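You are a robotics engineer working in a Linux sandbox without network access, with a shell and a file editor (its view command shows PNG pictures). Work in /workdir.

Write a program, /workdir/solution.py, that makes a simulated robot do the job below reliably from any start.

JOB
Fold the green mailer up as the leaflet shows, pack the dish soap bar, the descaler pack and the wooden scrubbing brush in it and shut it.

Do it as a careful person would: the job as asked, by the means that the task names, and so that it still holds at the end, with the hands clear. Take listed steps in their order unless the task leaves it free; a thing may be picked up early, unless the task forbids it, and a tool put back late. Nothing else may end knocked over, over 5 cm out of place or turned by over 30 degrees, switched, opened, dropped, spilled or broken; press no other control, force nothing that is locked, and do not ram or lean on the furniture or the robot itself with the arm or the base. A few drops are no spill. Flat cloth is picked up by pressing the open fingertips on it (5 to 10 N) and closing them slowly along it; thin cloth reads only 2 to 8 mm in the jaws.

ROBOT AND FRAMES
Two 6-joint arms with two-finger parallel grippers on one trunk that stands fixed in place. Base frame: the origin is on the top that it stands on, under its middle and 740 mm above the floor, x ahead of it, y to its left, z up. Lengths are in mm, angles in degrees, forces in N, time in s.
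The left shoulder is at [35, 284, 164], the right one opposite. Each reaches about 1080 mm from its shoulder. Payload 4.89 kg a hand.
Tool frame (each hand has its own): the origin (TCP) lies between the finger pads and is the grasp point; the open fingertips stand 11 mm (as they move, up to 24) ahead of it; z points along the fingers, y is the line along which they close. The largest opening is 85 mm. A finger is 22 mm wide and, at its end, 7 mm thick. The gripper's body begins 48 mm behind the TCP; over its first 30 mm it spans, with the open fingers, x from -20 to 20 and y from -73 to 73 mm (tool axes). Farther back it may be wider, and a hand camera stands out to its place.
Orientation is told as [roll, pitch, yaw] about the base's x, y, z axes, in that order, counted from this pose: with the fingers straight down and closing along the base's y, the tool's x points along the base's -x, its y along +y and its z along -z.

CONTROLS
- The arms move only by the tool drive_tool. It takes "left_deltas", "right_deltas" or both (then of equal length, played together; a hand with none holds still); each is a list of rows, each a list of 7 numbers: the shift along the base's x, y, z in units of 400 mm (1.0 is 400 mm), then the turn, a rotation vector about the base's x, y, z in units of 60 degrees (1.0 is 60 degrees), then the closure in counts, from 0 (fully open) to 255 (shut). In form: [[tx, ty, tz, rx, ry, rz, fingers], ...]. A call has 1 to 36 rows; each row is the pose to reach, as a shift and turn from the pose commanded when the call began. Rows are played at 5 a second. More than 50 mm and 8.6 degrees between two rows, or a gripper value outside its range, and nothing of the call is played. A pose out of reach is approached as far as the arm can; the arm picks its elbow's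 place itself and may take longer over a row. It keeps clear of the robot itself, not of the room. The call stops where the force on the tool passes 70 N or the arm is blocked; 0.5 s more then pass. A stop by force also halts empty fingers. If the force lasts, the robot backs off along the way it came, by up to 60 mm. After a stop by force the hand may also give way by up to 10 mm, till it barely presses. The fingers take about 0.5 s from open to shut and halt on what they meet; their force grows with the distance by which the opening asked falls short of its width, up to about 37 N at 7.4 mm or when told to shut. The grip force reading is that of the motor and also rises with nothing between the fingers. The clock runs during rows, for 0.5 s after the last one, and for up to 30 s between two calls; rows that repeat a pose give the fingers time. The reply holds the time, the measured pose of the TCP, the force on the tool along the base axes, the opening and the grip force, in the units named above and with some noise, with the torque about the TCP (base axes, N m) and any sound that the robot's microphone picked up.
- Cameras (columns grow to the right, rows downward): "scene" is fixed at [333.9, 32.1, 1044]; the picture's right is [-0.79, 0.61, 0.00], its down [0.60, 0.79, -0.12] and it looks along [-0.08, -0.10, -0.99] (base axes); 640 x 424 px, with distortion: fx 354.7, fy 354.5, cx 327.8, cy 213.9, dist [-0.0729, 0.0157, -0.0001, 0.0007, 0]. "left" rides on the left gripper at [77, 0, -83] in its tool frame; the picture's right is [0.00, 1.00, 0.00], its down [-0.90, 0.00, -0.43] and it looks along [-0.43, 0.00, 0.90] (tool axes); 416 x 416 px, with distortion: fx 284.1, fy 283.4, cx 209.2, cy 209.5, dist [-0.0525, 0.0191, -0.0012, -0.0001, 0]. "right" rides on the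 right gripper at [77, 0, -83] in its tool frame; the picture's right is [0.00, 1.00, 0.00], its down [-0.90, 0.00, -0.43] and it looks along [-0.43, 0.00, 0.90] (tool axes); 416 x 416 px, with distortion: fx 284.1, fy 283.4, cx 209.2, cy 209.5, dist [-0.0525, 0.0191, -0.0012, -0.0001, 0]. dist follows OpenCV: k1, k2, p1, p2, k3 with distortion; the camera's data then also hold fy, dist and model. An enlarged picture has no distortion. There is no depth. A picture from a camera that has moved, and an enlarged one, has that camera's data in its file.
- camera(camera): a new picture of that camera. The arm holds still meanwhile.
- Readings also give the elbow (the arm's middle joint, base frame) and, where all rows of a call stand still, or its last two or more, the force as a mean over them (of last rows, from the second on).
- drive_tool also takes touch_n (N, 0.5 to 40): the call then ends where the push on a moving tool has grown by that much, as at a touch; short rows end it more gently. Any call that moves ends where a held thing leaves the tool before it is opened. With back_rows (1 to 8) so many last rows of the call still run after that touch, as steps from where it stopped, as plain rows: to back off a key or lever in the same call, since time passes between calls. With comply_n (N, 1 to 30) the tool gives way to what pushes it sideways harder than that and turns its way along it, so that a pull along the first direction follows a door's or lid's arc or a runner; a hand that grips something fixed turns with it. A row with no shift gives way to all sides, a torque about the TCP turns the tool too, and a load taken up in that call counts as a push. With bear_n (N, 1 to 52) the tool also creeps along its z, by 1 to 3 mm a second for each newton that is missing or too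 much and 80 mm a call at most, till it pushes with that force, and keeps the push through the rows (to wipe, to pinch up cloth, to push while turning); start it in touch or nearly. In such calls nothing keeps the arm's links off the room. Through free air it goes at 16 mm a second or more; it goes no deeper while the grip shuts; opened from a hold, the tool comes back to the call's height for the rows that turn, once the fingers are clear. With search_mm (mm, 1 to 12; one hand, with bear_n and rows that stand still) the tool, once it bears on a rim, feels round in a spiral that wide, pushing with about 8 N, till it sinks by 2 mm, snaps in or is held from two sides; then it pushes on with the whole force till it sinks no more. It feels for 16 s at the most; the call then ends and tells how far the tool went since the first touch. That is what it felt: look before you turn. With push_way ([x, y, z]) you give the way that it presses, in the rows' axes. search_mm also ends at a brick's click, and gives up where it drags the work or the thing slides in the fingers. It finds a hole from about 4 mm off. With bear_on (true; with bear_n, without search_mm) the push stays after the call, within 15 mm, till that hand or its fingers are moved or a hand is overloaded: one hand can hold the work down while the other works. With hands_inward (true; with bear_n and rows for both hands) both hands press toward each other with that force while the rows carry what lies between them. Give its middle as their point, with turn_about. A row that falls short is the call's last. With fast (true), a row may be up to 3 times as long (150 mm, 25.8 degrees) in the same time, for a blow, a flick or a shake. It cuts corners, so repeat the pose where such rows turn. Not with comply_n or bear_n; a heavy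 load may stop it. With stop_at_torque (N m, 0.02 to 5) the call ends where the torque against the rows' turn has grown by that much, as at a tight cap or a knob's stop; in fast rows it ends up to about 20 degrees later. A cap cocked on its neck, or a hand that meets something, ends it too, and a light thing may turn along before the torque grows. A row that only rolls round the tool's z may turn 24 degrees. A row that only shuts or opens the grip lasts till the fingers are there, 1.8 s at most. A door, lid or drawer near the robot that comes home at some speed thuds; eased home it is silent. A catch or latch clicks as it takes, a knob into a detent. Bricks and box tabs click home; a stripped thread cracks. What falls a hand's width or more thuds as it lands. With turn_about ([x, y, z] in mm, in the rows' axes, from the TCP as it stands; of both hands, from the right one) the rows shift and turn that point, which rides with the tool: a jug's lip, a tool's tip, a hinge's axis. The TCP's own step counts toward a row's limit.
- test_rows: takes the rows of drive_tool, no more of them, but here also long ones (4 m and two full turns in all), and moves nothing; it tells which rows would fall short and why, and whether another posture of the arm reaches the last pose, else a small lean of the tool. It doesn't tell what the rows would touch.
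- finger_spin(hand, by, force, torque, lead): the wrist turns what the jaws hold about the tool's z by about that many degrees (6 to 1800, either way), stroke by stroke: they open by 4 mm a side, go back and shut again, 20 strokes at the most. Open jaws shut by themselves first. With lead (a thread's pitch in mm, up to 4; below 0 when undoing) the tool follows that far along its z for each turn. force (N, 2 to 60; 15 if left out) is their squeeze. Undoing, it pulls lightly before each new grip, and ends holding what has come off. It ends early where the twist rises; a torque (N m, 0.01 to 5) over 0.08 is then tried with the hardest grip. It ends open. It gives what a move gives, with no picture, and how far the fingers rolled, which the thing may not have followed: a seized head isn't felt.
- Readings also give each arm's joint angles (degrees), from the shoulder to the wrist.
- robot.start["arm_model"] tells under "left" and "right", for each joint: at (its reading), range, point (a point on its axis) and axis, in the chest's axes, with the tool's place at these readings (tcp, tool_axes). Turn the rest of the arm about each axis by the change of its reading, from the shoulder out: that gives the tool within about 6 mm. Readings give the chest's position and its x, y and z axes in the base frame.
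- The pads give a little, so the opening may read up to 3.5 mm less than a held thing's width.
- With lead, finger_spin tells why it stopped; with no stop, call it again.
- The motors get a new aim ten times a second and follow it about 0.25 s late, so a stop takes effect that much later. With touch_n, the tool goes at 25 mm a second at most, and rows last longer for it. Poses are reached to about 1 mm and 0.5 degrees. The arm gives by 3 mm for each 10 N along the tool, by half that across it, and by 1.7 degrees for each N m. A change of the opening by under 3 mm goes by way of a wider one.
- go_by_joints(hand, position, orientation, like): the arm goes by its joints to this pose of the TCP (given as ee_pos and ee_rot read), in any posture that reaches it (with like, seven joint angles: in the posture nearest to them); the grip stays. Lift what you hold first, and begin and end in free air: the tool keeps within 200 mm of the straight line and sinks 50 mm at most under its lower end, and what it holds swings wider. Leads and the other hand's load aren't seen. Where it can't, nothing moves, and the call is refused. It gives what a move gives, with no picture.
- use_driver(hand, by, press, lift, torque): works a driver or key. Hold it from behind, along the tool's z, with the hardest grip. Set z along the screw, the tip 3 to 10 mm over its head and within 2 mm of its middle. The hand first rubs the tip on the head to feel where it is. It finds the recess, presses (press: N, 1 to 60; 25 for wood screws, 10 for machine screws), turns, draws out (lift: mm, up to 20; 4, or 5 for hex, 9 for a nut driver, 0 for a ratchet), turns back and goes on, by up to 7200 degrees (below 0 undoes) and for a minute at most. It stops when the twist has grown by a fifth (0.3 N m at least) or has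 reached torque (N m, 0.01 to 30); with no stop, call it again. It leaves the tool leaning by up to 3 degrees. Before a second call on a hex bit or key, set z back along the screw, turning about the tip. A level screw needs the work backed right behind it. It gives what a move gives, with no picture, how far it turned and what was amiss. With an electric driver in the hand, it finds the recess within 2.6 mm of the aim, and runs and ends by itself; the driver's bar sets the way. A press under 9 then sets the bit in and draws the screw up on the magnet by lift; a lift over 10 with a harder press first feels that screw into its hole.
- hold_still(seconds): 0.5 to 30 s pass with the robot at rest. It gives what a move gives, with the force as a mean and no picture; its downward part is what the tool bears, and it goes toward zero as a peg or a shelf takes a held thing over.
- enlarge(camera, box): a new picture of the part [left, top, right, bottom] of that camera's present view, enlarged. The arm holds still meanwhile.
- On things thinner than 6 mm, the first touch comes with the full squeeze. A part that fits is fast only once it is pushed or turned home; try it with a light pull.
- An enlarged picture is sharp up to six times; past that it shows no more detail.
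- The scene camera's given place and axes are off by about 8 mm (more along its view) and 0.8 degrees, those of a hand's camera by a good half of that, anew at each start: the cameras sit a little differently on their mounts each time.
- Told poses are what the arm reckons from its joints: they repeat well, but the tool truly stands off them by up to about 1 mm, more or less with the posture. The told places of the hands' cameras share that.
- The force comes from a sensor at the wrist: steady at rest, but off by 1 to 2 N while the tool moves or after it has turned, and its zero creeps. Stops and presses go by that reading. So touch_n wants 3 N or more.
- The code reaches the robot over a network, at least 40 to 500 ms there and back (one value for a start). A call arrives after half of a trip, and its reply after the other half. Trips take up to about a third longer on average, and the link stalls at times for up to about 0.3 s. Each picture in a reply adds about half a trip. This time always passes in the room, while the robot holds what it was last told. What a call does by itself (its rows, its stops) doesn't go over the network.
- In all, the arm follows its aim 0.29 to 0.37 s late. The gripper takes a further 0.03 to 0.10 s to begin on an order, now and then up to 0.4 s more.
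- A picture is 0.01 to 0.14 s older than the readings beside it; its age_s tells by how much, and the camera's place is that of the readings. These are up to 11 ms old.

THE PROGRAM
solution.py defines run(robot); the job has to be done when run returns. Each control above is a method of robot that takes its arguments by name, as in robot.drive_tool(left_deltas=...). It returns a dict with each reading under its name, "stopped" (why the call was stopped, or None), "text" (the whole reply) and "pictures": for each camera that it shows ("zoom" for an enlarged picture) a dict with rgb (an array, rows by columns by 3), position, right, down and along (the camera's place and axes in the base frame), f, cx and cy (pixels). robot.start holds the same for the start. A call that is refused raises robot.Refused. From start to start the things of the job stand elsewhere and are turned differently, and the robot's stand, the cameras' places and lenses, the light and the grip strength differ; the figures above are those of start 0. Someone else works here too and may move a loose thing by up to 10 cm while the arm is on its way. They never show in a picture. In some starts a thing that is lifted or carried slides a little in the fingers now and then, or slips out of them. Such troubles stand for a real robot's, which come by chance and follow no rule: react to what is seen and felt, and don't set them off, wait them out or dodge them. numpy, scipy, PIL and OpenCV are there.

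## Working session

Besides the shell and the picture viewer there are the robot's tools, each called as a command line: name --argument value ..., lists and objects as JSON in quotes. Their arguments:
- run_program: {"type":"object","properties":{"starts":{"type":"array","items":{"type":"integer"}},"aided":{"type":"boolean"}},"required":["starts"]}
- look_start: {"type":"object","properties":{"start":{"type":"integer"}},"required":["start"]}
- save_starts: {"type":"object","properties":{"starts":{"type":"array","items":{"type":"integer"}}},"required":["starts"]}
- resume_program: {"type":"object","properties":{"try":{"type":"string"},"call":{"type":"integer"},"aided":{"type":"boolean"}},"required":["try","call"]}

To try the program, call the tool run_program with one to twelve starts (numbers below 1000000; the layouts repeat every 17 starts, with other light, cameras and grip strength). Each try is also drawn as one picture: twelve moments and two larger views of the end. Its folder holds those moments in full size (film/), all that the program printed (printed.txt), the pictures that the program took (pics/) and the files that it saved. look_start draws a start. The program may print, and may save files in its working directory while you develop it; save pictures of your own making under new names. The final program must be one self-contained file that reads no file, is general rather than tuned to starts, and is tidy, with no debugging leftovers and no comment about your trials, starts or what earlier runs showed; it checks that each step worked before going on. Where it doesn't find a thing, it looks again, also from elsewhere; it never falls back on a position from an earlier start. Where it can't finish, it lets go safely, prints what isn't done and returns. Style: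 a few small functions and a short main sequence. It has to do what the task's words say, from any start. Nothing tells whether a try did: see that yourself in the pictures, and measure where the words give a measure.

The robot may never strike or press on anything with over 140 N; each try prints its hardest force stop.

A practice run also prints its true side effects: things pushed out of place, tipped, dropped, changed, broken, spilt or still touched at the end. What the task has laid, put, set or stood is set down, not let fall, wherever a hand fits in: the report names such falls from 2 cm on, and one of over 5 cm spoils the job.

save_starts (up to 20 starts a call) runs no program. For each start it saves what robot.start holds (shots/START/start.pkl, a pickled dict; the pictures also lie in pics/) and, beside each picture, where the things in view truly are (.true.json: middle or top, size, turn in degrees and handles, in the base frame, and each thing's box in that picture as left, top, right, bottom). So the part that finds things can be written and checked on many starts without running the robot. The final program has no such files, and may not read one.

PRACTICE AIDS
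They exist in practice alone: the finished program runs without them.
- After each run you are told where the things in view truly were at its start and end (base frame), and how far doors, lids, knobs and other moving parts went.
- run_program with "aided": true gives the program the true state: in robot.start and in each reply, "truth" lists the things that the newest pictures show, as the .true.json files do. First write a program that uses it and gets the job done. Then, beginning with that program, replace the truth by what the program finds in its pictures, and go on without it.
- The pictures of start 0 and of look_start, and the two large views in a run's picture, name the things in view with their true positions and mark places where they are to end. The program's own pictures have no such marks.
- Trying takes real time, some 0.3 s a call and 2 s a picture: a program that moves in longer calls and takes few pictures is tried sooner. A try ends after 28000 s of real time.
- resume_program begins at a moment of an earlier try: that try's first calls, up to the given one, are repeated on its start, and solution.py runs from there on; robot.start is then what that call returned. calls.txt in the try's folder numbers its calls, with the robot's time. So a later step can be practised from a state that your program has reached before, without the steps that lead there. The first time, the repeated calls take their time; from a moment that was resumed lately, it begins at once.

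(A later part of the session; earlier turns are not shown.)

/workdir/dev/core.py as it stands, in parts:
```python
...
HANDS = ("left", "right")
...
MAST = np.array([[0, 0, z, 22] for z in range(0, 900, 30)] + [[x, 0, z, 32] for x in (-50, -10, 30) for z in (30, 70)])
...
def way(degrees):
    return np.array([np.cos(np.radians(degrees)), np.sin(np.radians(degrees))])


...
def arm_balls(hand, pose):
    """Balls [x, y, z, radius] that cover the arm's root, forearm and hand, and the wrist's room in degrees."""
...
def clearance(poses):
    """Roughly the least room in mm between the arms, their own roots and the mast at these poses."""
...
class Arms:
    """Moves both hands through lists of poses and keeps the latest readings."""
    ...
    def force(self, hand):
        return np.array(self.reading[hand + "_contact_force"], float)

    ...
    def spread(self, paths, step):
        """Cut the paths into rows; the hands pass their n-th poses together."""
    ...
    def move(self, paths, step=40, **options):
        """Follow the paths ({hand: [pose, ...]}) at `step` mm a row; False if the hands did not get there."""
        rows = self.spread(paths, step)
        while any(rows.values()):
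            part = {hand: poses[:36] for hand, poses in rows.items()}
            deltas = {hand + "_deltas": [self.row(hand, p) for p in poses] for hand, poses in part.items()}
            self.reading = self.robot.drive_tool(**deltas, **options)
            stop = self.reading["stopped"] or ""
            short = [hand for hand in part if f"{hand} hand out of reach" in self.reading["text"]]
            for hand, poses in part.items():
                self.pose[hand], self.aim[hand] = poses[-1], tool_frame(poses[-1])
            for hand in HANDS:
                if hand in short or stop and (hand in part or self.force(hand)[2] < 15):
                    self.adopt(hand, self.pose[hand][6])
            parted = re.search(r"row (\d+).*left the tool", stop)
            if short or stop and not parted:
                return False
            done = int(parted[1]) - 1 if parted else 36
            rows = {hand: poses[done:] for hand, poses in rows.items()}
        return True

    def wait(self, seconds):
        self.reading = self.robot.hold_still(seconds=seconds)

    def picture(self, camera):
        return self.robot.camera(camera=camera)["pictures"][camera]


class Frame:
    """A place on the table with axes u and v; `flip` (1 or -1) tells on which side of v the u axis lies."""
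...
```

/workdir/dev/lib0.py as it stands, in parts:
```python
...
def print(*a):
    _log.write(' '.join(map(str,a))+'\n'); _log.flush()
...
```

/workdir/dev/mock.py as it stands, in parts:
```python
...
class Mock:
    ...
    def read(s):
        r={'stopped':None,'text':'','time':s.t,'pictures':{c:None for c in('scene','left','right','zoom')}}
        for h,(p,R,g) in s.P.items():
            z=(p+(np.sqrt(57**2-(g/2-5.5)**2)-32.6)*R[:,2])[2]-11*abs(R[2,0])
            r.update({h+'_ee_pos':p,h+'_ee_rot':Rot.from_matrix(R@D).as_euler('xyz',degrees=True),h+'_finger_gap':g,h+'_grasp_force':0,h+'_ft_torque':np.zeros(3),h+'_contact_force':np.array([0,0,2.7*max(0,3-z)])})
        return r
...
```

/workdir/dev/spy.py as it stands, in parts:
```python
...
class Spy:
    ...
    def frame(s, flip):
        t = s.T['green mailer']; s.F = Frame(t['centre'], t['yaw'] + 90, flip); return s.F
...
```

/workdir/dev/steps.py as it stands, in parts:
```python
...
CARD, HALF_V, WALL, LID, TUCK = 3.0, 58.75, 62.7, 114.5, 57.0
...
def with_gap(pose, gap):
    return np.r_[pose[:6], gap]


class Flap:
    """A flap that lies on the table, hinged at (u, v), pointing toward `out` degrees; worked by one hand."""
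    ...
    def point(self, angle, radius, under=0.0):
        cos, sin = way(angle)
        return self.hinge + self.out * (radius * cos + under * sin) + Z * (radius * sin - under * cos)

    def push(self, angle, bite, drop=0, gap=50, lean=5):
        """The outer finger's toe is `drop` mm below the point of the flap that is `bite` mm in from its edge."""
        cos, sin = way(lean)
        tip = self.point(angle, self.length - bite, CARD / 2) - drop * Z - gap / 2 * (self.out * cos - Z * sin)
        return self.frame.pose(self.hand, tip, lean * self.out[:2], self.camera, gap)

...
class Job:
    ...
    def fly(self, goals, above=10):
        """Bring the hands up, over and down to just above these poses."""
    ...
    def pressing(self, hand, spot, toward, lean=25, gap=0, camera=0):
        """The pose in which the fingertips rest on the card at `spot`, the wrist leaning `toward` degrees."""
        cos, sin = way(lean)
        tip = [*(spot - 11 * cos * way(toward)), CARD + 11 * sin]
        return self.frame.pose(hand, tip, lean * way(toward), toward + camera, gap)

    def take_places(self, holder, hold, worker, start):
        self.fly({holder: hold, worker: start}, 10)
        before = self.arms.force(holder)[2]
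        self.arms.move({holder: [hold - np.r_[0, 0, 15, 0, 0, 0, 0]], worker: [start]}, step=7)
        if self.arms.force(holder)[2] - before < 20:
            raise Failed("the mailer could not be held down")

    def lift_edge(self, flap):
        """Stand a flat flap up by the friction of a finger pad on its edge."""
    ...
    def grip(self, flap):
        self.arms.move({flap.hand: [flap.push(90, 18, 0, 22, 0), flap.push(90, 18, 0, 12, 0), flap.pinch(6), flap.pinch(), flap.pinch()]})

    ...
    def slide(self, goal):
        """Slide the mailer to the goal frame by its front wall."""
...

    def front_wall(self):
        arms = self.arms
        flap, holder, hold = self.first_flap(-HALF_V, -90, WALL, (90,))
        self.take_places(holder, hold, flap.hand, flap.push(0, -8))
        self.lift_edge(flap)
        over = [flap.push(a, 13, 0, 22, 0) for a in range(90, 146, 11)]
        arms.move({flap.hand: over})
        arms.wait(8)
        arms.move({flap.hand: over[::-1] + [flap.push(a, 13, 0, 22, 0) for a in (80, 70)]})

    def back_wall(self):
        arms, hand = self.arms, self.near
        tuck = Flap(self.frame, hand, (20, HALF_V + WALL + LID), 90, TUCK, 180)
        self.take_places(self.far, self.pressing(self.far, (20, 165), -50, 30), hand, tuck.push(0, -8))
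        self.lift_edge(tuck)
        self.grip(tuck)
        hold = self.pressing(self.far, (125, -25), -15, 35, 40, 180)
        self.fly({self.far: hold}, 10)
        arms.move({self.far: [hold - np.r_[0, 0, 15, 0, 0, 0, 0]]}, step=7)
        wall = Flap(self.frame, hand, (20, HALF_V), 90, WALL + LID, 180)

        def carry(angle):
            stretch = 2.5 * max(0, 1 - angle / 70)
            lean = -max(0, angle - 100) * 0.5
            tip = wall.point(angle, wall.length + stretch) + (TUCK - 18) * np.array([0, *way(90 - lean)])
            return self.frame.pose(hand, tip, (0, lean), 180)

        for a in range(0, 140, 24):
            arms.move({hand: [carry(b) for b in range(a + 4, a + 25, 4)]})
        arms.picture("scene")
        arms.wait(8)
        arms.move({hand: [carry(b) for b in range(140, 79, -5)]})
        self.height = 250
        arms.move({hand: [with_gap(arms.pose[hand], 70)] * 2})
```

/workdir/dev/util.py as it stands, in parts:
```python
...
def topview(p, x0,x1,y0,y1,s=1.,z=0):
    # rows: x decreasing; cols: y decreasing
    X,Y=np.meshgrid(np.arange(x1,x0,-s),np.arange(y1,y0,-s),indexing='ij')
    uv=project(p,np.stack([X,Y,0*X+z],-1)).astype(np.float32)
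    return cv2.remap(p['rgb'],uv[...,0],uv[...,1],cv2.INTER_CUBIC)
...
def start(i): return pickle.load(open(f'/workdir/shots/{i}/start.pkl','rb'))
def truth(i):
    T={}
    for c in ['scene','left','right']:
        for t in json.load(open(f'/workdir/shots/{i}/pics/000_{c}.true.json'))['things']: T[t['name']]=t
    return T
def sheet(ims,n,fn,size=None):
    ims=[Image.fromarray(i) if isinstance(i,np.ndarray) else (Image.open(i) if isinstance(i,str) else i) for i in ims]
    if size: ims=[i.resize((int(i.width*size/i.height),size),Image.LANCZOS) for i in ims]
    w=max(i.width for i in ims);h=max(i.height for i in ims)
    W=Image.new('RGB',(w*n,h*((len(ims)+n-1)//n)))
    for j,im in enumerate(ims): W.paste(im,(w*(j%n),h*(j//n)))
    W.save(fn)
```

View /workdir/start0/pics/000_scene.png

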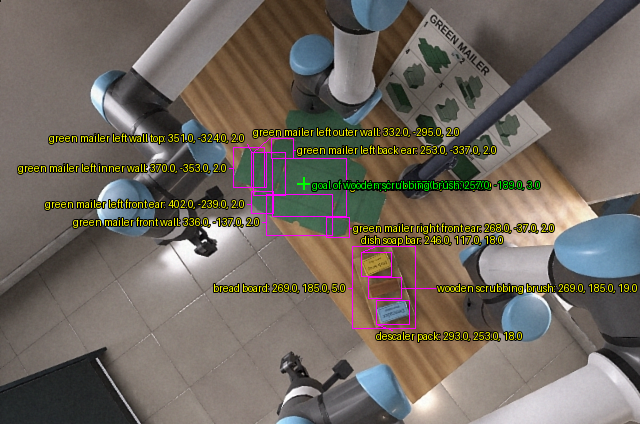

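View /workdir/runs/012_start16/film.png

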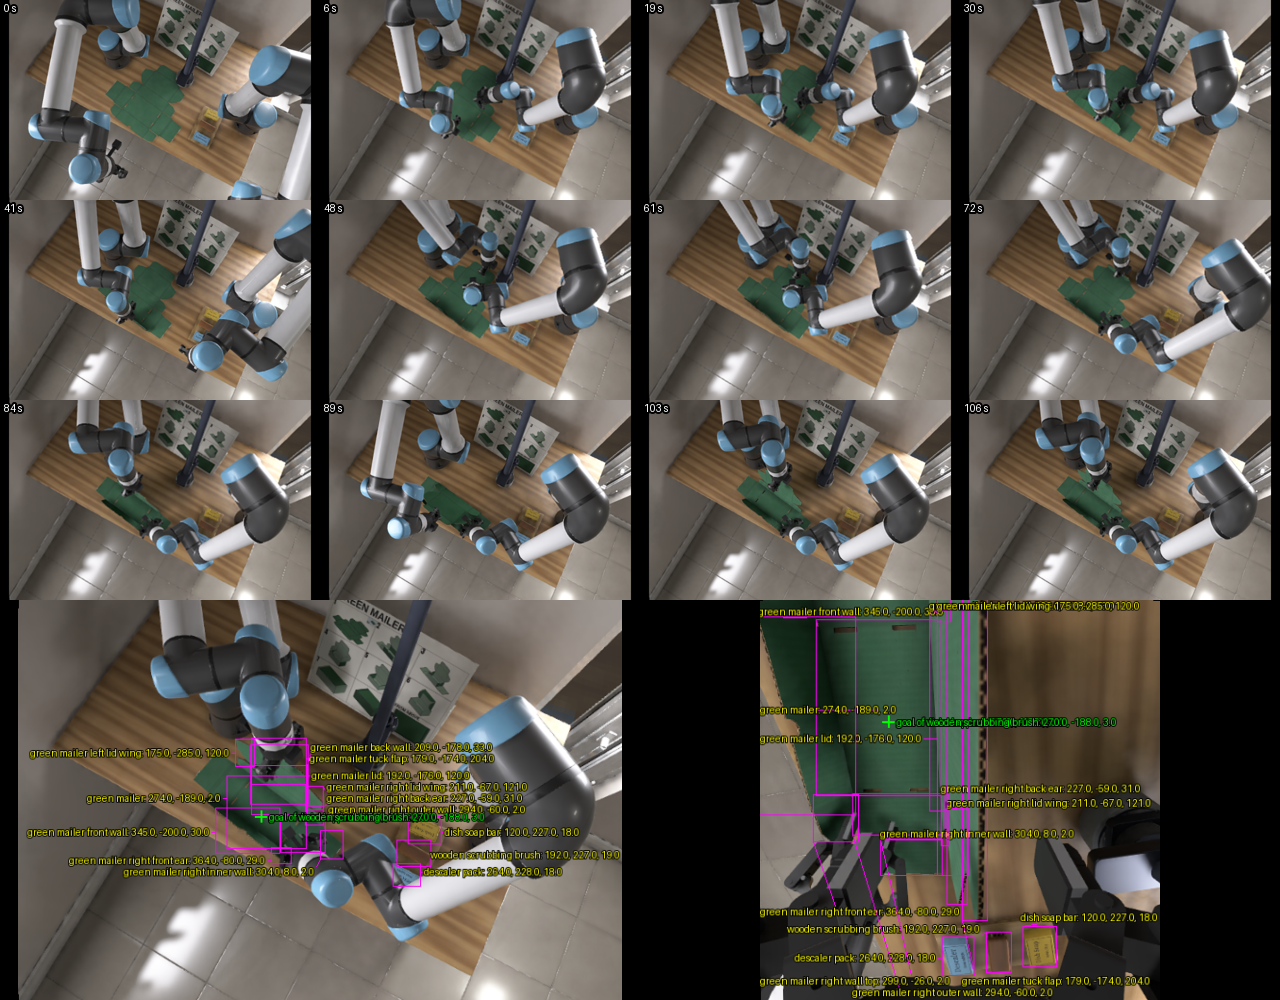

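```bash
cd /workdir/dev && python -c "
from util import *
for i in range(17):
    T=truth(i); m=T['green mailer']; b=T.get('bread board'); 
    print(i,[int(x) for x in m['centre'][:2]],int(m['yaw']),'board',[int(x) for x in b['centre'][:2]] if b else None,int(b['yaw']) if b else None,[ (k,[int(x) for x in t['centre'][:2]]) for k,t in T.items() if not k.startswith(('green mailer','goal','bread','dish','wooden','descaler'))])
"; cat kin.py
```

```text
0 [260, -187] 123 board [269, 185] -19 []
1 [309, -147] 57 board None None []
2 [18, 212] -70 board None None [('mailer leaflet', [511, 52])]
3 [292, -204] 115 board [174, 230] -52 []
4 [96, -198] 57 board None None []
5 [240, -248] 99 board [270, 206] 174 []
6 [179, -128] 124 board None None []
7 [278, -245] 114 board None None []
8 [274, -239] 70 board None None []
9 [177, -123] 128 board None None []
10 [276, -243] 88 board None None []
11 [180, -98] 111 board None None []
12 [218, -169] 56 board [209, 243] 56 []
13 [231, -191] 62 board None None []
14 [279, -209] 55 board [295, 132] -79 []
15 [146, 243] -110 board None None [('mailer leaflet', [551, -4])]
16 [273, -128] 81 board None None []
import numpy as np
MIR=np.diag([1.,-1,1])
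def ik(hand,p,R):
    """returns q(6), capsules in base frame; None if out of reach"""
    m=MIR if hand=='left' else np.eye(3)
    p=m@p; x=m@R[:,0]; z=m@R[:,2]
    B=np.array([60,-420,164.]); W=p-242*z-B
    d=np.hypot(W[0],W[1])
    if d<135: return None
    q1=np.arctan2(W[1],W[0])-np.arcsin(134/d)
    r=np.array([np.cos(q1),np.sin(q1),0]); l=np.array([-r[1],r[0],0]); Z=np.array([0,0,1.])
    d5=np.cross(z,l); d5/=np.linalg.norm(d5)
    P=W-100*d5; a,b=P@r,P[2]
    c=(a*a+b*b-425**2-392**2)/(2*425*392)
    if abs(c)>1: return None
    q4=np.arccos(c); q2=np.arctan2(a,b)-np.arctan2(392*np.sin(q4),425+392*np.cos(q4))
    q5=q2+q4+np.pi/2-np.arctan2(d5@r,d5[2])
    q6=np.arccos(z@l)
    q7=np.arctan2(np.cross(-d5,x)@z,-d5@x)
    up=r*np.sin(q2)+Z*np.cos(q2); E=B+425*up; fo=r*np.sin(q2+q4)+Z*np.cos(q2+q4); W1=E+7*l+392*fo; W2=W1+127*l; W3=W2+100*d5
    caps={'base':(B-100*Z,B+20*Z,60),'shoulder':(B+38*l,B+158*l,60),'upper':(B+138*l,B+138*l+400*up,50),'elbow':(E+27*l,E+147*l,55),'fore':(E+7*l+10*fo,W1-2*fo,38),
      'w1':(W1-20*l,W1+120*l,40),'w2':(W2-10*d5,W3+10*d5,40),'w3':(W3-20*z,W3+70*z,40)}
    return np.degrees([q1,q2,q4,q5,q6,q7]),{k:(m@a,m@b,r) for k,(a,b,r) in caps.items()}
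LO=np.array([-170,-95,2,-66,-170,-175]);HI=np.array([170,112,164,273,170,175])
def gripcaps(p,R,grip):
    o=1-grip/255; gap=42.5*o; tip=np.interp(o,[0,.5,1],[24,22,11]); T=lambda x,y,h:p+R@np.array([x,y,-h])
    c={'body':(T(0,0,90),T(0,0,140),38),'cam':(T(82,0,98),T(82,0,99),21),'box':(T(40,0,92),T(40,0,110),20)}
    k1=(np.interp(o,[0,.5,1],[22,43,66]),np.interp(o,[0,.5,1],[26,28,40])); k2=(np.interp(o,[0,.5,1],[55,61,62]),np.interp(o,[0,.5,1],[62,74,87]))
    for s in (-1,1):
        c[f'fin{s}']=(T(0,s*(gap+5),8-tip),T(0,s*(gap+7),42-tip),9); c[f'link{s}']=(T(0,s*k1[0],k1[1]),T(0,s*k2[0],k2[1]),10)
    return c
def segd(a,b,c,d):
    u=b-a;v=d-c;w=a-c;A=u@u;B=u@v;C=v@v;D=u@w;E=v@w;den=A*C-B*B
    s=min(1,max(0,(B*E-C*D)/den)) if den>1e-9 else 0
    t=(B*s+E)/C
    if t<0: t=0;s=min(1,max(0,-D/A))
    elif t>1: t=1;s=min(1,max(0,(B-D)/A))
    return np.linalg.norm(w+s*u-t*v)
def capd(A,B):
    return min((segd(a[0],a[1],b[0],b[1])-a[2]-b[2],k+'/'+j) for k,a in A.items() for j,b in B.items())
POLE={'pole':(np.array([0,0,0.]),np.array([0,0,900.]),25)}
def arm(hand,p,R,grip=255):
    r=ik(hand,p,R)
    if r is None: return None
    q,c=r; c.update(gripcaps(p,R,grip)); return q,c
def selfd(c):
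    near={k:c[k] for k in ('base','shoulder','upper')}; far={k:v for k,v in c.items() if k not in ('base','shoulder','upper','elbow','fore')}
    return min(capd(near,far),capd({k:c[k] for k in ('base','shoulder')},{'fore':c['fore']}))
if __name__=='__main__':
    from scipy.spatial.transform import Rotation as Rot
    D=np.diag([-1.,1,-1])
    print(ik('right',np.array([300.1,-127.7,259.4]),Rot.from_euler('xyz',[.1,19.7,0],degrees=True).as_matrix()@D)[0],[24.2, -9.3, 0.0, 108.8, 81.5, 81.9, 23.0])
    print(ik('left',np.array([541.1, 377.8, 247.5]),D)[0],[-11.1, -2.0, 0.0, 106.7, 104.7, 90.0, -11.1])
```

```bash
cd /workdir/dev && ls -lt | head -30; ls /tmp/*.py 2>/dev/null
```

```text
total 14960
-rw-r--r-- 1 agent agent    1043 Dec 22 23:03 e9.py
-rw-r--r-- 1 agent agent 1252682 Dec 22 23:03 a.png
-rw-r--r-- 1 agent agent    2395 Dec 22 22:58 spy.py
-rw-r--r-- 1 agent agent   10080 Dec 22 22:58 core.py
-rw-r--r-- 1 agent agent    7220 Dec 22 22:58 steps.py
-rw-r--r-- 1 agent agent     562 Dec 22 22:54 e8.py
-rw-r--r-- 1 agent agent    3232 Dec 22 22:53 mock.py
-rw-r--r-- 1 agent agent    1307 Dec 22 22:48 e7.py
-rw-r--r-- 1 agent agent    1091 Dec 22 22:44 cal2.py
-rw-r--r-- 1 agent agent     748 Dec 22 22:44 cal.py
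-rw-r--r-- 1 agent agent    1194 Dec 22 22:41 e6.py
-rw-r--r-- 1 agent agent    3067 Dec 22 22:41 kin.py
-rw-r--r-- 1 agent agent    3686 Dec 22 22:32 e5.py
-rw-r--r-- 1 agent agent    4278 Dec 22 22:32 lib0.py
-rw-r--r-- 1 agent agent    1462 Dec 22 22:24 e4.py
-rw-r--r-- 1 agent agent    1025 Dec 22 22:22 e3.py
-rw-r--r-- 1 agent agent     934 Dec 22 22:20 sh.py
-rw-r--r-- 1 agent agent    1578 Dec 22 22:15 e2.py
-rw-r--r-- 1 agent agent  873584 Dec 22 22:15 b.png
-rw-r--r-- 1 agent agent     798 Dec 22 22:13 e1.py
-rw-r--r-- 1 agent agent 2897407 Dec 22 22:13 tops.png
-rw-r--r-- 1 agent agent    1622 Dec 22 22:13 util.py
-rw-r--r-- 1 agent agent  860018 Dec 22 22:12 leaf0.png
-rw-r--r-- 1 agent agent 2772659 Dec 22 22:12 leaf.png
-rw-r--r-- 1 agent agent 3186600 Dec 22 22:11 all1.png
-rw-r--r-- 1 agent agent 3372817 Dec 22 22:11 all0.png
```

```bash
cd /workdir && cat runs/013_start101/log.txt | cut -c1-200; cat runs/013_start101/printed.txt | head
```

```text
5 12 5
#1 t5 fly<take_places L e[0.1 0.4 0.5] g0.0 F[ 0.9 0. -1.4] R e[ 0.4 -0.3 0. ] g50.5 F[ 1.3 -0.3 1.3] | box[273,-128,2],81,0
#2 t7 take_places L e[-0.1 0.4 14.2] g0.0 F[ 6.6 2.6 32.6] R e[-0.1 -0.2 0.5] g50.5 F[ 1.3 -0.6 1.5] | box[273,-128,2],81,0
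#3 t9 L F[1.2 1.7 2. ] R e[ 0.9 -7.6 2.8] g50.5 F[ 0.6 -0.9 0.9] | box[267,-128,2],81,0 ['stopped in row 5 (left hand): the force on the tool passed its limit at 70 N (the readings are from after the 
#4 t11 L F[1.2 0.2 1.8] R e[ 0.1 0.2 -0.2] g50.5 F[ 1.4 -1.6 0.1] | box[267,-128,2],81,0
#5 t13 L F[1. 0.3 1.6] R e[-0.8 0.4 0.3] g50.5 F[-0.6 -0.2 4.6] | box[267,-128,2],81,0
#6 t14 L F[1.3 1.2 3.4] R e[-0.3 -0.3 -0.8] g50.8 F[ 1.4 -3.7 -0.4] | box[264,-127,3],81,1 FW6
#7 t17 L F[1.2 1.1 1.9] R e[-0.1 -0.1 -0.3] g22.0 F[ 1.6 -1.1 1.6] | box[264,-128,2],81,0
#8 t19 grip L F[1. 1.1 2. ] R e[ 0.1 -0.1 -0.2] g0.0 F[ 1.3 -1.1 1.2] | box[264,-128,2],81,0
#9 t20 L F[1.1 0.9 2.2] R e[ 0.2 0. -0.5] g0.0 F[ 0.9 -1. 1.2] | box[264,-128,2],81,0
#10 t21 L F[1.2 0.9 1.9] R e[ 0.2 0.1 -0.7] g0.0 F[ 1.2 -0.9 1. ] | box[264,-128,2],81,0
#11 t22 L F[1. 0.7 2.1] R e[ 0.1 -0.1 -0.4] g0.0 F[ 0.6 -0.7 1.7] | box[264,-128,2],81,0
#12 t23 L F[1.2 0.8 2. ] R e[ 0.1 -0.1 -0.9] g0.0 F[ 1.3 -1.3 1.5] | box[264,-128,2],81,0
#13 t24 L F[1.3 0.8 1.9] R e[-0.1 0.1 -0.8] g0.0 F[ 1.3 -1. 0.9] | box[264,-128,2],81,0
#14 t27 L F[0.8 0.7 2. ] R F[ 1.2 -0.6 1.3] | box[264,-128,2],81,0
#15 t30 L F[1.3 0.8 2.1] R F[ 1.3 -0.8 1.2] | box[264,-128,2],81,0
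```

```bash
cd /workdir/dev && python -c "
from PIL import Image
im=Image.open('leaf0.png'); print(im.size); im.thumbnail((900,900)); im.save('a.png')"
```

```text
(1280, 844)
```

View /workdir/dev/a.png

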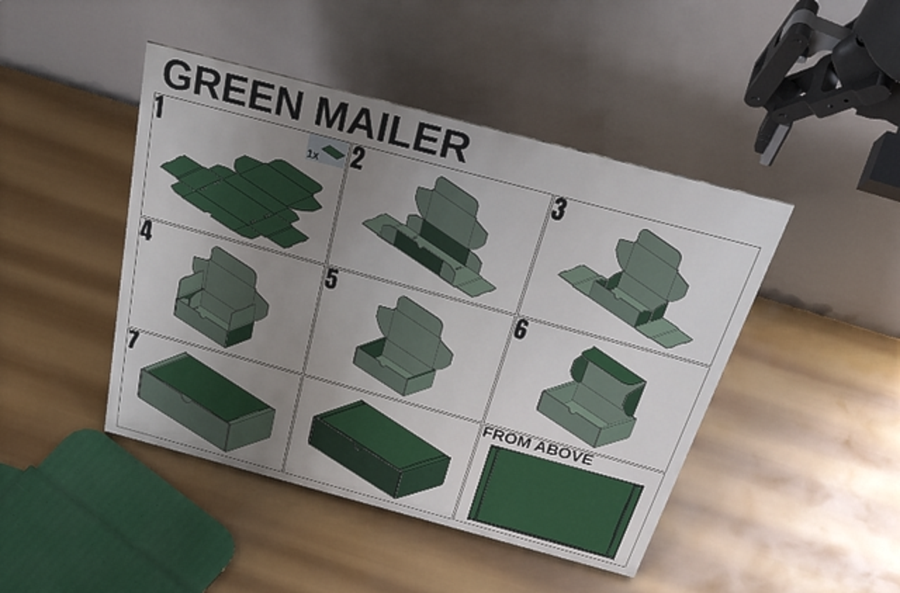

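```bash
cd /workdir/dev && python - <<'E'
s=open('core.py').read()
s=s.replace("""            done = int(parted[1]) - 1 if parted else 36
            rows = {hand: poses[done:] for hand, poses in rows.items()}
""","""            rows = {hand: poses[int(parted[1]) - 1 if parted else 36:] for hand, poses in rows.items()}
            if parted:
                rows = self.spread(rows, step)
""")
open('core.py','w').write(s)
s=open('steps.py').read()
i=s.index("    def front_wall")
s=s[:i]+'''    def front_wall(self):
        arms = self.arms
        flap = Flap(self.frame, self.near, (30, -HALF_V), -90, WALL, 180)
        self.take_places(self.far, self.pressing(self.far, (35, 22), 45, 30), flap.hand, flap.push(0, -8))
        self.lift_edge(flap)
        aside = Flap(self.frame, self.near, (-35, -HALF_V), -90, WALL, 180)
        over = [aside.push(a, 13, 0, 22, 0) for a in range(90, 146, 11)]
        arms.move({flap.hand: [flap.push(90, 18, 0, 22, 0), aside.push(90, 18, 0, 22, 0)] + over}, step=20)
        arms.wait(8)
        arms.move({flap.hand: over[::-1] + [aside.push(a, 13, 0, 22, 0) for a in (80, 70)]})

    def back_wall(self):
        arms, hand = self.arms, self.near
        tuck = Flap(self.frame, hand, (20, HALF_V + WALL + LID), 90, TUCK, 180)
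        self.take_places(self.far, self.pressing(self.far, (20, 160), -50, 32), hand, tuck.push(0, -8))
        self.lift_edge(tuck)
        self.grip(tuck)
        self.take_places(self.far, self.pressing(self.far, (150, 0), 0, 32))
        wall = Flap(self.frame, hand, (20, HALF_V), 90, WALL + LID, 180)

        def carry(angle):
            stretch = 2.5 * max(0, 1 - angle / 70)
            lean = -max(0, angle - 100) * 0.5
            tip = wall.point(angle, wall.length + stretch) + (TUCK - 18) * np.array([0, *way(90 - lean)])
            return self.frame.pose(hand, tip, (0, lean), 180)

        for a in range(0, 140, 48):
            arms.move({hand: [carry(b) for b in range(a + 4, a + 49, 4)]})
        arms.wait(8)
        arms.move({hand: [carry(b) for b in range(140, 79, -5)]})
        self.height = 250
        arms.move({hand: [with_gap(arms.pose[hand], 70)] * 2})

    def hands(self, side):
        """The hand on this side of the mailer and the other one."""
        return (self.far, self.near)[::side]

    def side_pose(self, side, u, v, z, lean=(0, 0), heading=-90, gap=0):
        """A pose of the hand on this side, given as for the side where u is positive."""
        return self.frame.pose(self.hands(side)[0], (side * u, v, z), (side * lean[0], lean[1]), 90 + side * (heading - 90), gap)

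    def ears(self, side):
        arms, (hand, holder) = self.arms, self.hands(side)
        back = [self.side_pose(side, u, v, 17, lean * way(toward), toward) for u, v, lean, toward in (
            (168, 82, 35, 0), (137, 82, 35, 0), (137, 45, 35, -10), (125, 28, 28, -45), (103, 20, 20, -80),
            (80, 19, 15, -90), (62, 24, 15, -90), (57, 35, 15, -90), (62, 24, 15, -90), (80, 19, 15, -90), (125, 15, 15, -90))]
        front = [self.side_pose(side, u, v, z) for u, v, z in (
            (130, -10, 80), (135, -88, 80), (135, -88, 15), (135, -45, 15), (120, -25, 15), (90, -20, 15), (62, -24, 15),
            (57, -35, 15), (62, -24, 15), (90, -20, 15), (125, -22, 15), (125, -22, 80))]
        self.take_places(holder, self.pressing(holder, (-side * 150, -5), 90 + 90 * side, 15, camera=90 * side), hand, back[0])
        for pose in back[1:] + front:
            arms.move({hand: [pose]}, step=12)
        self.height = 110
'''
s=s.replace('''    def take_places(self, holder, hold, worker, start):
        self.fly({holder: hold, worker: start}, 10)
        before = self.arms.force(holder)[2]
        self.arms.move({holder: [hold - np.r_[0, 0, 15, 0, 0, 0, 0]], worker: [start]}, step=7)
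''','''    def take_places(self, holder, hold, worker=None, start=None):
        others = {worker: start} if worker else {}
        self.fly({holder: hold, **others}, 10)
        before = self.arms.force(holder)[2]
        self.arms.move({holder: [hold - np.r_[0, 0, 15, 0, 0, 0, 0]], **{hand: [pose] for hand, pose in others.items()}}, step=7)
''')
open('steps.py','w').write(s)
E
cat > e10.py <<'E'
def run(robot):
    robot=Spy(robot); A=robot.arms=Arms(robot)
    flip=1 if robot.T['green mailer']['centre'][1]<0 else -1
    J=Job(A,robot.frame(flip))
    def look():
        want=J.frame; A.picture('scene'); J.frame=robot.frame(flip)
    x=float(np.clip(J.frame.origin[0]+45,225,275))
    robot.J=J
    J.front_wall()
    J.slide(Frame((x,-185),170,1)); look()
    J.back_wall(); look()
    J.slide(Frame((x,-150),220,1)); look()
    J.ears(-1); look()
    J.ears(1); look()
E
cat > b.sh <<'E'
#!/bin/bash
cd /workdir/dev; e=$1; shift; cat core.py steps.py spy.py $e.py > ../solution.py; python mock.py "$@"
E
chmod +x b.sh; ./b.sh e10 16
```

```text
16 t=187 {'lift_edge:307<front_wall:339<run:436': (5, 'arms'), 'front_wall:342<run:436': (4, 'arms'), 'lift_edge:307<back_wall:350<run:438': (1, 'arms'), 'grip:310<back_wall:351<run:438': (0, 'arms'), 'fly:278<take_places:294<back_wall:352': (-7, 'arms'), 'ears:386<run:440': (11, 'right joint5 -174'), 'fly:278<take_places:294<ears:384': (-30, 'left mast'), 'take_places:296<ears:384<run:441': (-33, 'left mast'), 'ears:386<run:441': (-45, 'left mast')}
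```

```bash
cd /workdir/dev && cat > st.py <<'E'
import sys
exec(open('core.py').read()+open('steps.py').read())
def ears(J,side):
    hand,holder=J.hands(side)
    P=[J.side_pose(side,u,v,17,lean*way(t),t) for u,v,lean,t in ((168,82,35,0),(137,82,35,0),(125,28,28,-45),(103,20,20,-80),(57,35,15,-90))]+[J.side_pose(side,*p) for p in((135,-88,15),(57,-35,15))]
    hold=J.pressing(holder,(-side*150,-5),90+90*side,15,camera=90*side)
    return min(clearance({hand:p,holder:hold}) for p in P)
def wall(J,side):
    hand,holder=J.hands(side)
    P=[J.side_pose(side,212,-6,0,(5,0),gap=50),J.side_pose(side,75,-6,70,gap=50),J.side_pose(side,95,-6,30)]
    hold=J.side_pose(-side,95,-6,30)
    return min(clearance({hand:p,holder:hold}) for p in P)
if __name__=='__main__':
  for x in (225,275):
    print('x',x,' heading:',list(range(150,241,15)))
    for y in (-120,-160,-200,-240):
        print(y,' | '.join(' '.join(f'{f(Job(None,Frame((x,y),h,1)),s):3.0f}' for f in (ears,wall) for s in (-1,1)) for h in range(150,241,15)))
E
python st.py
```

```text
x 225  heading: [150, 165, 180, 195, 210, 225, 240]
-120 -106 -109 -105  -8 | -116 -56 -105  25 | -80 -45 -45  36 | -87 -19  -5  -2 |  -9 -40   4  16 |   9 -50  38   1 | -30 -16  38 -37
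-160 -88 -109 -107  -2 | -106 -96 -102   3 | -83 -36 -46  13 | -81 -19 -15   1 |  -7 -30  28  23 |  -8 -50  38 -14 | -29 -51  38 -44
-200 -89 -101 -105 -16 | -102 -93 -104 -12 | -91 -39 -45  -6 | -79 -12 -12  11 |  -8 -53  30  25 |  -6 -26  24 -36 | -42 -47   6 -49
-240 -105 -93 -104 -62 | -108 -91 -102 -36 | -113 -38 -42 -13 | -59  -9  -8  -1 |  -6 -56  15  14 | -15 -50 -14 -21 | -23 -22 -35 -43
x 275  heading: [150, 165, 180, 195, 210, 225, 240]
-120 -98 -60 -81 -12 | -91 -45 -50  29 | -89 -20 -17  34 | -19 -15 -12 -12 |  -2 -18  14  25 |   6 -41  38  30 | -12 -40  38 -20
-160 -97 -90 -103  -6 | -80 -43 -48  28 | -108 -13 -22   8 | -30  15  -7   6 |  13  -3  35  38 |  -8 -56  38  23 |   0 -51  34 -21
-200 -107 -98 -105   1 | -85 -42 -45  11 | -100 -13 -21  -8 | -25  17  19  33 |  -4 -23  38  38 |  -7 -57  38  10 |  -2 -47  23 -17
-240 -103 -94 -104 -11 | -91 -43 -45 -14 | -80  -9 -16  13 |  -9  27  31  31 | -10 -25  32  38 |   9 -57  13  13 |   1 -47   8 -13
```

```bash
cd /workdir/dev && python -c "
from util import *
ims=[]
for i in range(17):
    p=start(i)['pictures']['scene']; im=np.ascontiguousarray(topview(p,-200,560,-520,480,3.2))
    for x in (250,300,350): cv2.line(im,(0,int((560-x)/3.2)),(40,int((560-x)/3.2)),(255,0,0),1); cv2.line(im,(270,int((560-x)/3.2)),(320,int((560-x)/3.2)),(255,0,0),1)
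    cv2.putText(im,str(i),(4,16),0,.6,(255,255,0),2); ims.append(im)
sheet(ims,5,'a.png')"
```

```text
(no output)
```

View /workdir/dev/a.png

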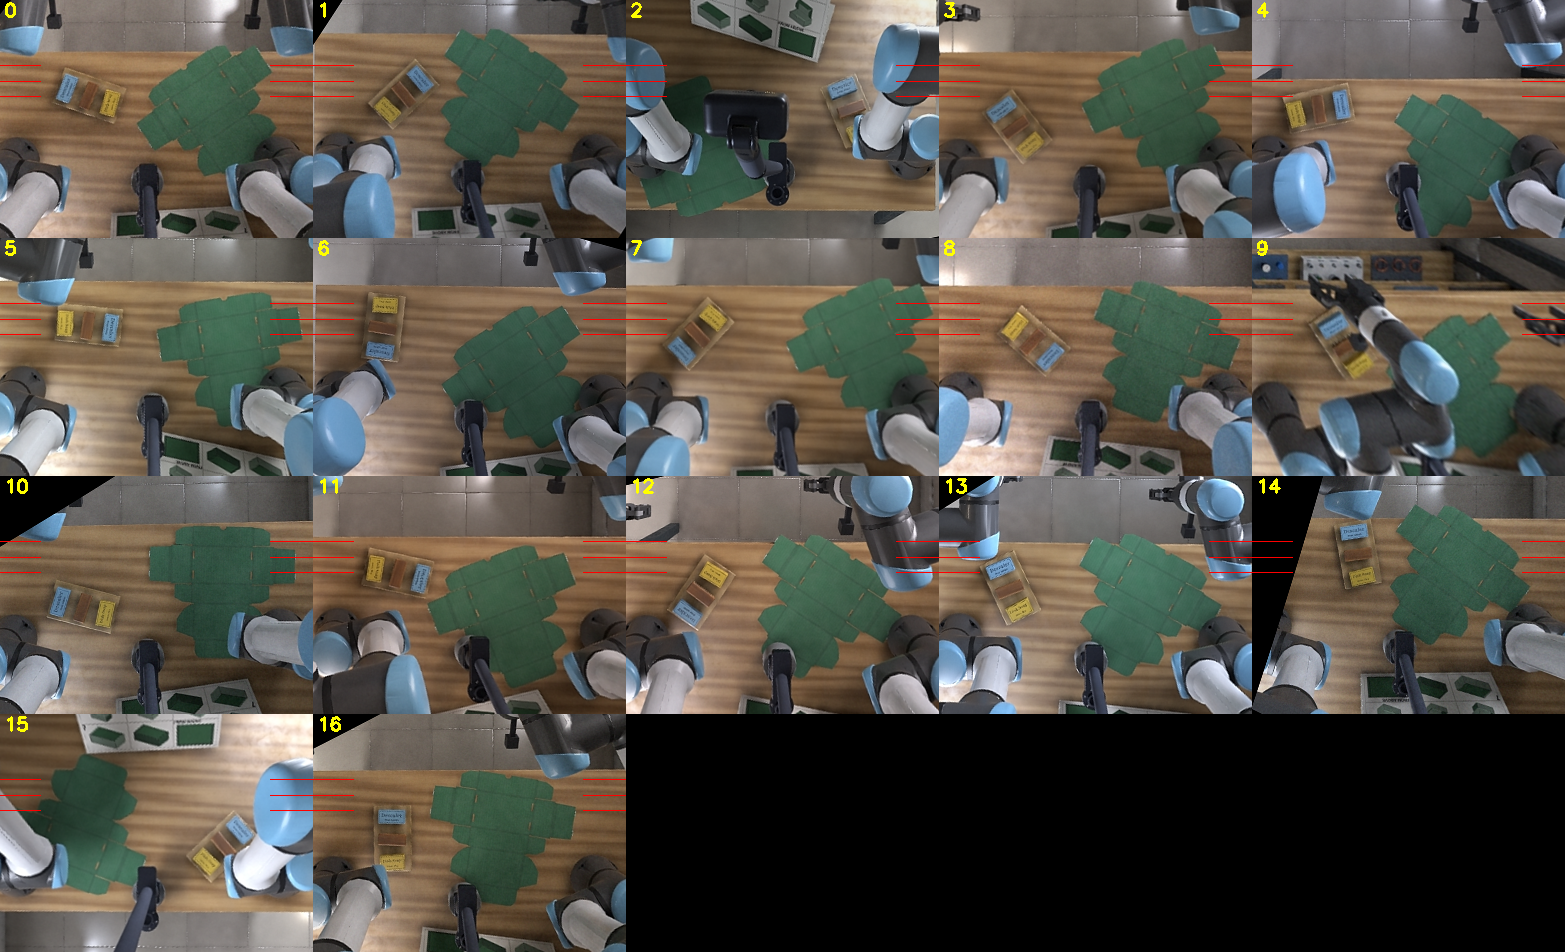

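```bash
cd /workdir/dev && cat > st.py <<'E'
import sys
exec(open('core.py').read()+open('steps.py').read())
def why(poses):
    ap=lambda a,b:(cdist(a[:,:3],b[:,:3])-a[:,3:]-b[:,3]).min()
    B={h:arm_balls(h,p) for h,p in poses.items()}; o=[]
    for h,b in B.items(): o+=[(b[3],h[0]+'j'),(ap(b[0],b[2])-10,h[0]+'s'),(ap(np.vstack(b[1:3]),MAST),h[0]+'m')]
    if len(B)==2: o.append((ap(*[np.vstack(b[:3]) for b in B.values()]),'aa'))
    return min(o)
def ears(J,side):
    hand,holder=J.hands(side)
    P=[J.side_pose(side,u,v,17,lean*way(t),t) for u,v,lean,t in ((150,84,27,0),(143,45,27,-10),(128,28,24,-45),(103,20,18,-80),(57,35,15,-90))]+[J.side_pose(side,*p) for p in((135,-88,15),(57,-35,15))]
    hold=J.pressing(holder,(150,-5),0,10,camera=-90) if side<0 else J.pressing(holder,(-55,-5),180,20,camera=90)
    return min(why({hand:p,holder:hold}) for p in P)
def wall(J,side):
    hand,holder=J.hands(side)
    P=[J.side_pose(side,212,-6,0,(5,0),gap=50),J.side_pose(side,75,-6,70,gap=50),J.side_pose(side,95,-6,30)]
    hold=J.side_pose(-side,95,-6,30) if side>0 else J.pressing(holder,(150,-5),0,10,camera=-90)
    return min(why({hand:p,holder:hold}) for p in P)
if __name__=='__main__':
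  for x in (235,255,280):
    H=range(190,231,10); print('x',x,' heading:',list(H),'far ears, near ears, near wall, far wall')
    for y in (-130,-160,-190,-220):
        print(y,' | '.join(' '.join('%3.0f%s'%f(Job(None,Frame((x,y),h,1)),s) for f,s in ((ears,1),(ears,-1),(wall,-1),(wall,1))) for h in H))
E
python st.py
```

```text
x 235  heading: [190, 200, 210, 220, 230] far ears, near ears, near wall, far wall
-130  -3rj -104rs -16rj   4rj | -17lm -51rs -13rj  -4rj | -11lm  -2rj  11rj  23rj | -49lm  12rj  38lm  12lm | -37lm  -3rj   5lm -10lm
-160  -9rj -108rs -20rj -12rj |  -5lm -58rs   2rj  16rj | -25lm   4rs  29rj  31lm | -53lm  -1rj  30lm  10lm | -48lm -15rj   7lm -27lm
-190 -16rj -105rs -20rj  12rj |  -0lm -53rs  13rj  28rj | -37lm  -3rj  41rj  30lm | -54lm -15rj  25lm  -3lm | -48lm  -2rj   1lm -33lm
-220 -19rj -81rs -18rj   5rj | -15lm -41rs  13rj  16rj | -44lm -12rj  29rj  29rj | -44lm  -1rj  17lm -10lm | -51lm  -2lm  -2lm -23lm
x 255  heading: [190, 200, 210, 220, 230] far ears, near ears, near wall, far wall
-130  -1rj -80rs   0rj   0rj |  -5lm -20rs -13rj  -1rj |  -2lm   0rj  16rj  27rj | -38lm  12rj  43rj  25lm | -48lm  -4rj  23lm   4lm
-160   1aa -84rs -10rj -10rj |   1aa -28rs   5rj  18rj | -10lm  14rj  33rj  38aa | -51lm  -1rj  49lm  23lm | -49lm -14rj  25lm -16lm
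-190  -2rj -83rs  -5rj  12rj |   1aa -27rs  25rj  38aa | -29lm  -1rj  51rj  38aa | -52lm -14rj  39lm  15lm | -46lm  -2rj  16lm -22lm
-220  -6rj -75rs  -3rj  17rj |   1aa -18rs  30rj  30rj | -25lm -15rj  43rj  38aa | -51lm  -2rj  33lm   9lm | -47lm  10rj  15lm  -9lm
x 280  heading: [190, 200, 210, 220, 230] far ears, near ears, near wall, far wall
-130   0rj -43rs  -4rj  -4rj |   1aa -12rj  -8rj   3rj |   1aa   3rj  20rj  31rj | -19lm  11rj  48rj  38aa | -48lm  -6rj  48lm  22lm
-160   1aa -54rs  -9rj  -8rj |   1aa  -5rj   8rj  20rj |   1aa  14rj  36rj  38aa | -33lm  -1rj  63rj  38aa | -53lm -13rj  43lm   5lm
-190   1aa -55rs  -1rj  13rj |   1aa   7rs  27rj  38aa | -10lm   1rj  54rj  38aa | -31lm -13rj  57lm  37lm | -54lm  -2rj  35lm  -0lm
-220   1aa -46rs  19rj  34rj |   1aa   1rj  47rj  38aa |  -5lm -12rj  63rj  38aa | -37lm  -4rj  54lm  33lm | -47lm  10rj  35lm   8lm
```

```bash
cd /workdir/dev && cat > st2.py <<'E'
from st import *
def sp(F,hand,side,u,v,z,lean=(0,0),heading=-90,gap=0): return F.pose(hand,(side*u,v,z),(side*lean[0],lean[1]),90+side*(heading-90),gap)
def work(F,hand,side):
    holder=HANDS[hand=='left']
    P=[sp(F,hand,side,u,v,17,lean*way(t),t) for u,v,lean,t in ((150,84,27,0),(143,45,27,-10),(128,28,24,-45),(103,20,18,-80),(57,35,15,-90))]+[sp(F,hand,side,*p) for p in((135,-88,15),(57,-35,15))]
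    P+=[sp(F,hand,side,212,-6,0,(5,0),gap=50),sp(F,hand,side,75,-6,70,gap=50)]
    if np.ptp([p[5] for p in P])>150: return (-99,'XX')
    hold=sp(F,holder,side,-55,-5,3,(-20,0))
    return min(why({hand:p,holder:hold}) for p in P)
for side,hand,H in ((-1,'left',range(230,311,10)),(1,'right',range(70,171,10)),(1,'left',range(140,211,10))):
  for x in (235,270):
    print('side',side,hand,'x',x,list(H))
    for y in (-60,-100,-150,-200): print(y,' '.join('%4.0f%s'%work(Frame((x,y),h,1),hand,side) for h in H))
E
python st2.py
```

```text
side -1 left x 235 [230, 240, 250, 260, 270, 280, 290, 300, 310]
-60   -5aa    3rj   -2rj   10aa   10aa   10aa   10aa   10aa    8rj
-100    2aa   -5rj    7rj   10aa   10aa   10aa    9rj  -15rj  -34rj
-150   10aa  -12rj   10aa   10aa   10aa  -18rj  -44rj  -66rj  -81rj
-200  -20lj   -6lj   10aa  -14rj  -42rj  -69rj  -90rj  -93rj  -71rj
side -1 left x 270 [230, 240, 250, 260, 270, 280, 290, 300, 310]
-60    7aa  -11rj   10aa   10aa   10aa   10aa   10aa   10aa   10aa
-100   10aa  -10rj   10aa   10aa   10aa   10aa   10aa   -6rj  -22rj
-150  -13aa    4rj   10aa   10aa   10aa  -12rj  -36rj  -56rj  -69rj
-200  -33lj  -21lj   -2lj   -9rj  -36rj  -62rj  -83rj  -92rj  -86rj
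side 1 right x 235 [70, 80, 90, 100, 110, 120, 130, 140, 150, 160, 170]
-60   10aa    7lm   -4lm   -6lm  -11lj    7aa  -18aa  -48aa  -99XX  -99XX  -99XX
-100    5lm   -7lm   -8lm    5lm   -7lj    3aa  -22aa  -54aa  -99XX  -99XX  -99XX
-150   -0lm    4lm   10aa    4lj   -5aa   -6aa  -30aa  -99XX  -99XX  -99XX  -99XX
-200  -37aa  -24aa  -31aa  -32aa  -37aa  -22aa  -39aa  -99XX  -99XX  -99XX  -99XX
side 1 right x 270 [70, 80, 90, 100, 110, 120, 130, 140, 150, 160, 170]
-60   10aa   10aa   10aa   10aa   -8lj    9lj  -10aa  -40aa  -99XX  -99XX  -99XX
-100   10aa   10aa   10aa   10aa  -13lj   10aa  -14aa  -99XX  -99XX  -99XX  -99XX
-150   10aa   10aa   10aa   10aa  -12lj    5rj  -23aa  -99XX  -99XX  -99XX  -99XX
-200  -11aa    1aa   -7aa  -20aa  -17aa   -5rj  -99XX  -99XX  -99XX  -99XX  -99XX
side 1 left x 235 [140, 150, 160, 170, 180, 190, 200, 210]
-60  -99XX  -99XX  -13rj  -20lj  -41lj  -40lj  -20lj   -3lm
-100  -99XX  -99XX  -45rj  -31rj  -12rj  -11rj   -3lm  -27lm
-150  -99XX  -79rj  -68rj  -53rj  -33rj  -10rj  -11lm  -18lm
-200  -99XX  -80rs  -52rj  -51rj  -40rj  -21rj   -6lm  -40lm
side 1 left x 270 [140, 150, 160, 170, 180, 190, 200, 210]
-60  -99XX  -99XX  -10lj    3lj  -23lj  -29lj  -12lj    3lj
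-100  -99XX  -99XX  -23rj   -7rj   10aa  -14rj   10aa   -8lm
-150  -99XX  -64rj  -50rj  -31rj   -8rj   10aa    9lm    4lm
-200  -99XX  -67rj  -57rj  -41rj  -19rj    5rj   10aa  -19lm
```

```bash
cd /workdir/dev && python - <<'E'
s=open('steps.py').read()
i=s.index("    def ears")
s=s[:i]+'''    def ears(self, side):
        arms, (hand, holder) = self.arms, self.hands(side)
        back = [self.side_pose(side, u, v, 17, lean * way(toward), toward) for u, v, lean, toward in (
            (152, 80, 27, 0), (145, 80, 27, 0), (142, 45, 27, -10), (128, 28, 24, -40), (103, 20, 20, -65),
            (80, 20, 20, -65), (64, 27, 20, -65), (61, 37, 20, -65))]
        front = [self.side_pose(side, u, v, 15) for u, v in ((135, -88), (135, -45), (120, -25), (90, -20), (62, -24), (57, -35))]
        hold = self.pressing(holder, (150, -5), 0, 10, camera=-90) if side < 0 else self.pressing(holder, (-60, -8), 200, 20)
        self.take_places(holder, hold, hand, back[0])
        for pose in back[1:]:
            arms.move({hand: [pose]}, step=12)
        arms.move({hand: back[:3:-1] + [self.side_pose(side, 125, 15, 17, 20 * way(-65), -65)]}, step=15)
        self.fly({hand: front[0]})
        for pose in front:
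            arms.move({hand: [pose]}, step=12)
        arms.move({hand: front[:1:-1]}, step=15)
'''
open('steps.py','w').write(s)
E
cat > e10.py <<'E'
def run(robot):
    robot=Spy(robot); A=robot.arms=Arms(robot)
    flip=1 if robot.T['green mailer']['centre'][1]<0 else -1
    J=Job(A,robot.frame(flip))
    def look():
        want=J.frame; A.picture('scene'); J.frame=robot.frame(flip)
    x=255
    robot.J=J
    J.front_wall()
    J.slide(Frame((x,-185),170,1)); look()
    J.back_wall(); look()
    J.slide(Frame((x,-170),198,1)); look()
    J.ears(1); look()
    J.slide(Frame((x,-160),213,1)); look()
    J.ears(-1); look()
E
./b.sh e10 16
```

```text
16 t=206 {'lift_edge:307<front_wall:339<run:439': (5, 'arms'), 'front_wall:342<run:439': (4, 'arms'), 'lift_edge:307<back_wall:350<run:441': (1, 'arms'), 'grip:310<back_wall:351<run:441': (0, 'arms'), 'fly:278<take_places:294<back_wall:352': (-7, 'arms'), 'fly:278<take_places:294<ears:383': (15, 'left mast'), 'take_places:296<ears:383<run:443': (8, 'left mast'), 'ears:385<run:443': (13, 'left mast'), 'ears:385<run:445': (6, 'right joint5 179'), 'ears:386<run:445': (6, 'right joint5 179'), 'fly:278<ears:387<run:445': (9, 'right joint5 176')}
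```

```bash
cd /workdir/dev && python - <<'E'
s=open('steps.py').read()
s=s.replace("lean * way(toward), toward) for u, v, lean, toward in (","lean * way(toward), max(toward, -53)) for u, v, lean, toward in (").replace("20 * way(-65), -65)","20 * way(-65), -53)")
open('steps.py','w').write(s)
E
./b.sh e10 16
```

```text
16 t=184 {'lift_edge:307<front_wall:339<run:439': (5, 'arms'), 'front_wall:342<run:439': (4, 'arms'), 'lift_edge:307<back_wall:350<run:441': (1, 'arms'), 'grip:310<back_wall:351<run:441': (0, 'arms'), 'fly:278<take_places:294<back_wall:352': (-7, 'arms'), 'fly:278<take_places:294<ears:383': (15, 'left mast'), 'take_places:296<ears:383<run:443': (8, 'left mast'), 'ears:385<run:443': (13, 'left mast'), 'ears:386<run:445': (13, 'right joint5 -172'), 'fly:278<ears:387<run:445': (13, 'right joint5 -172')}
```

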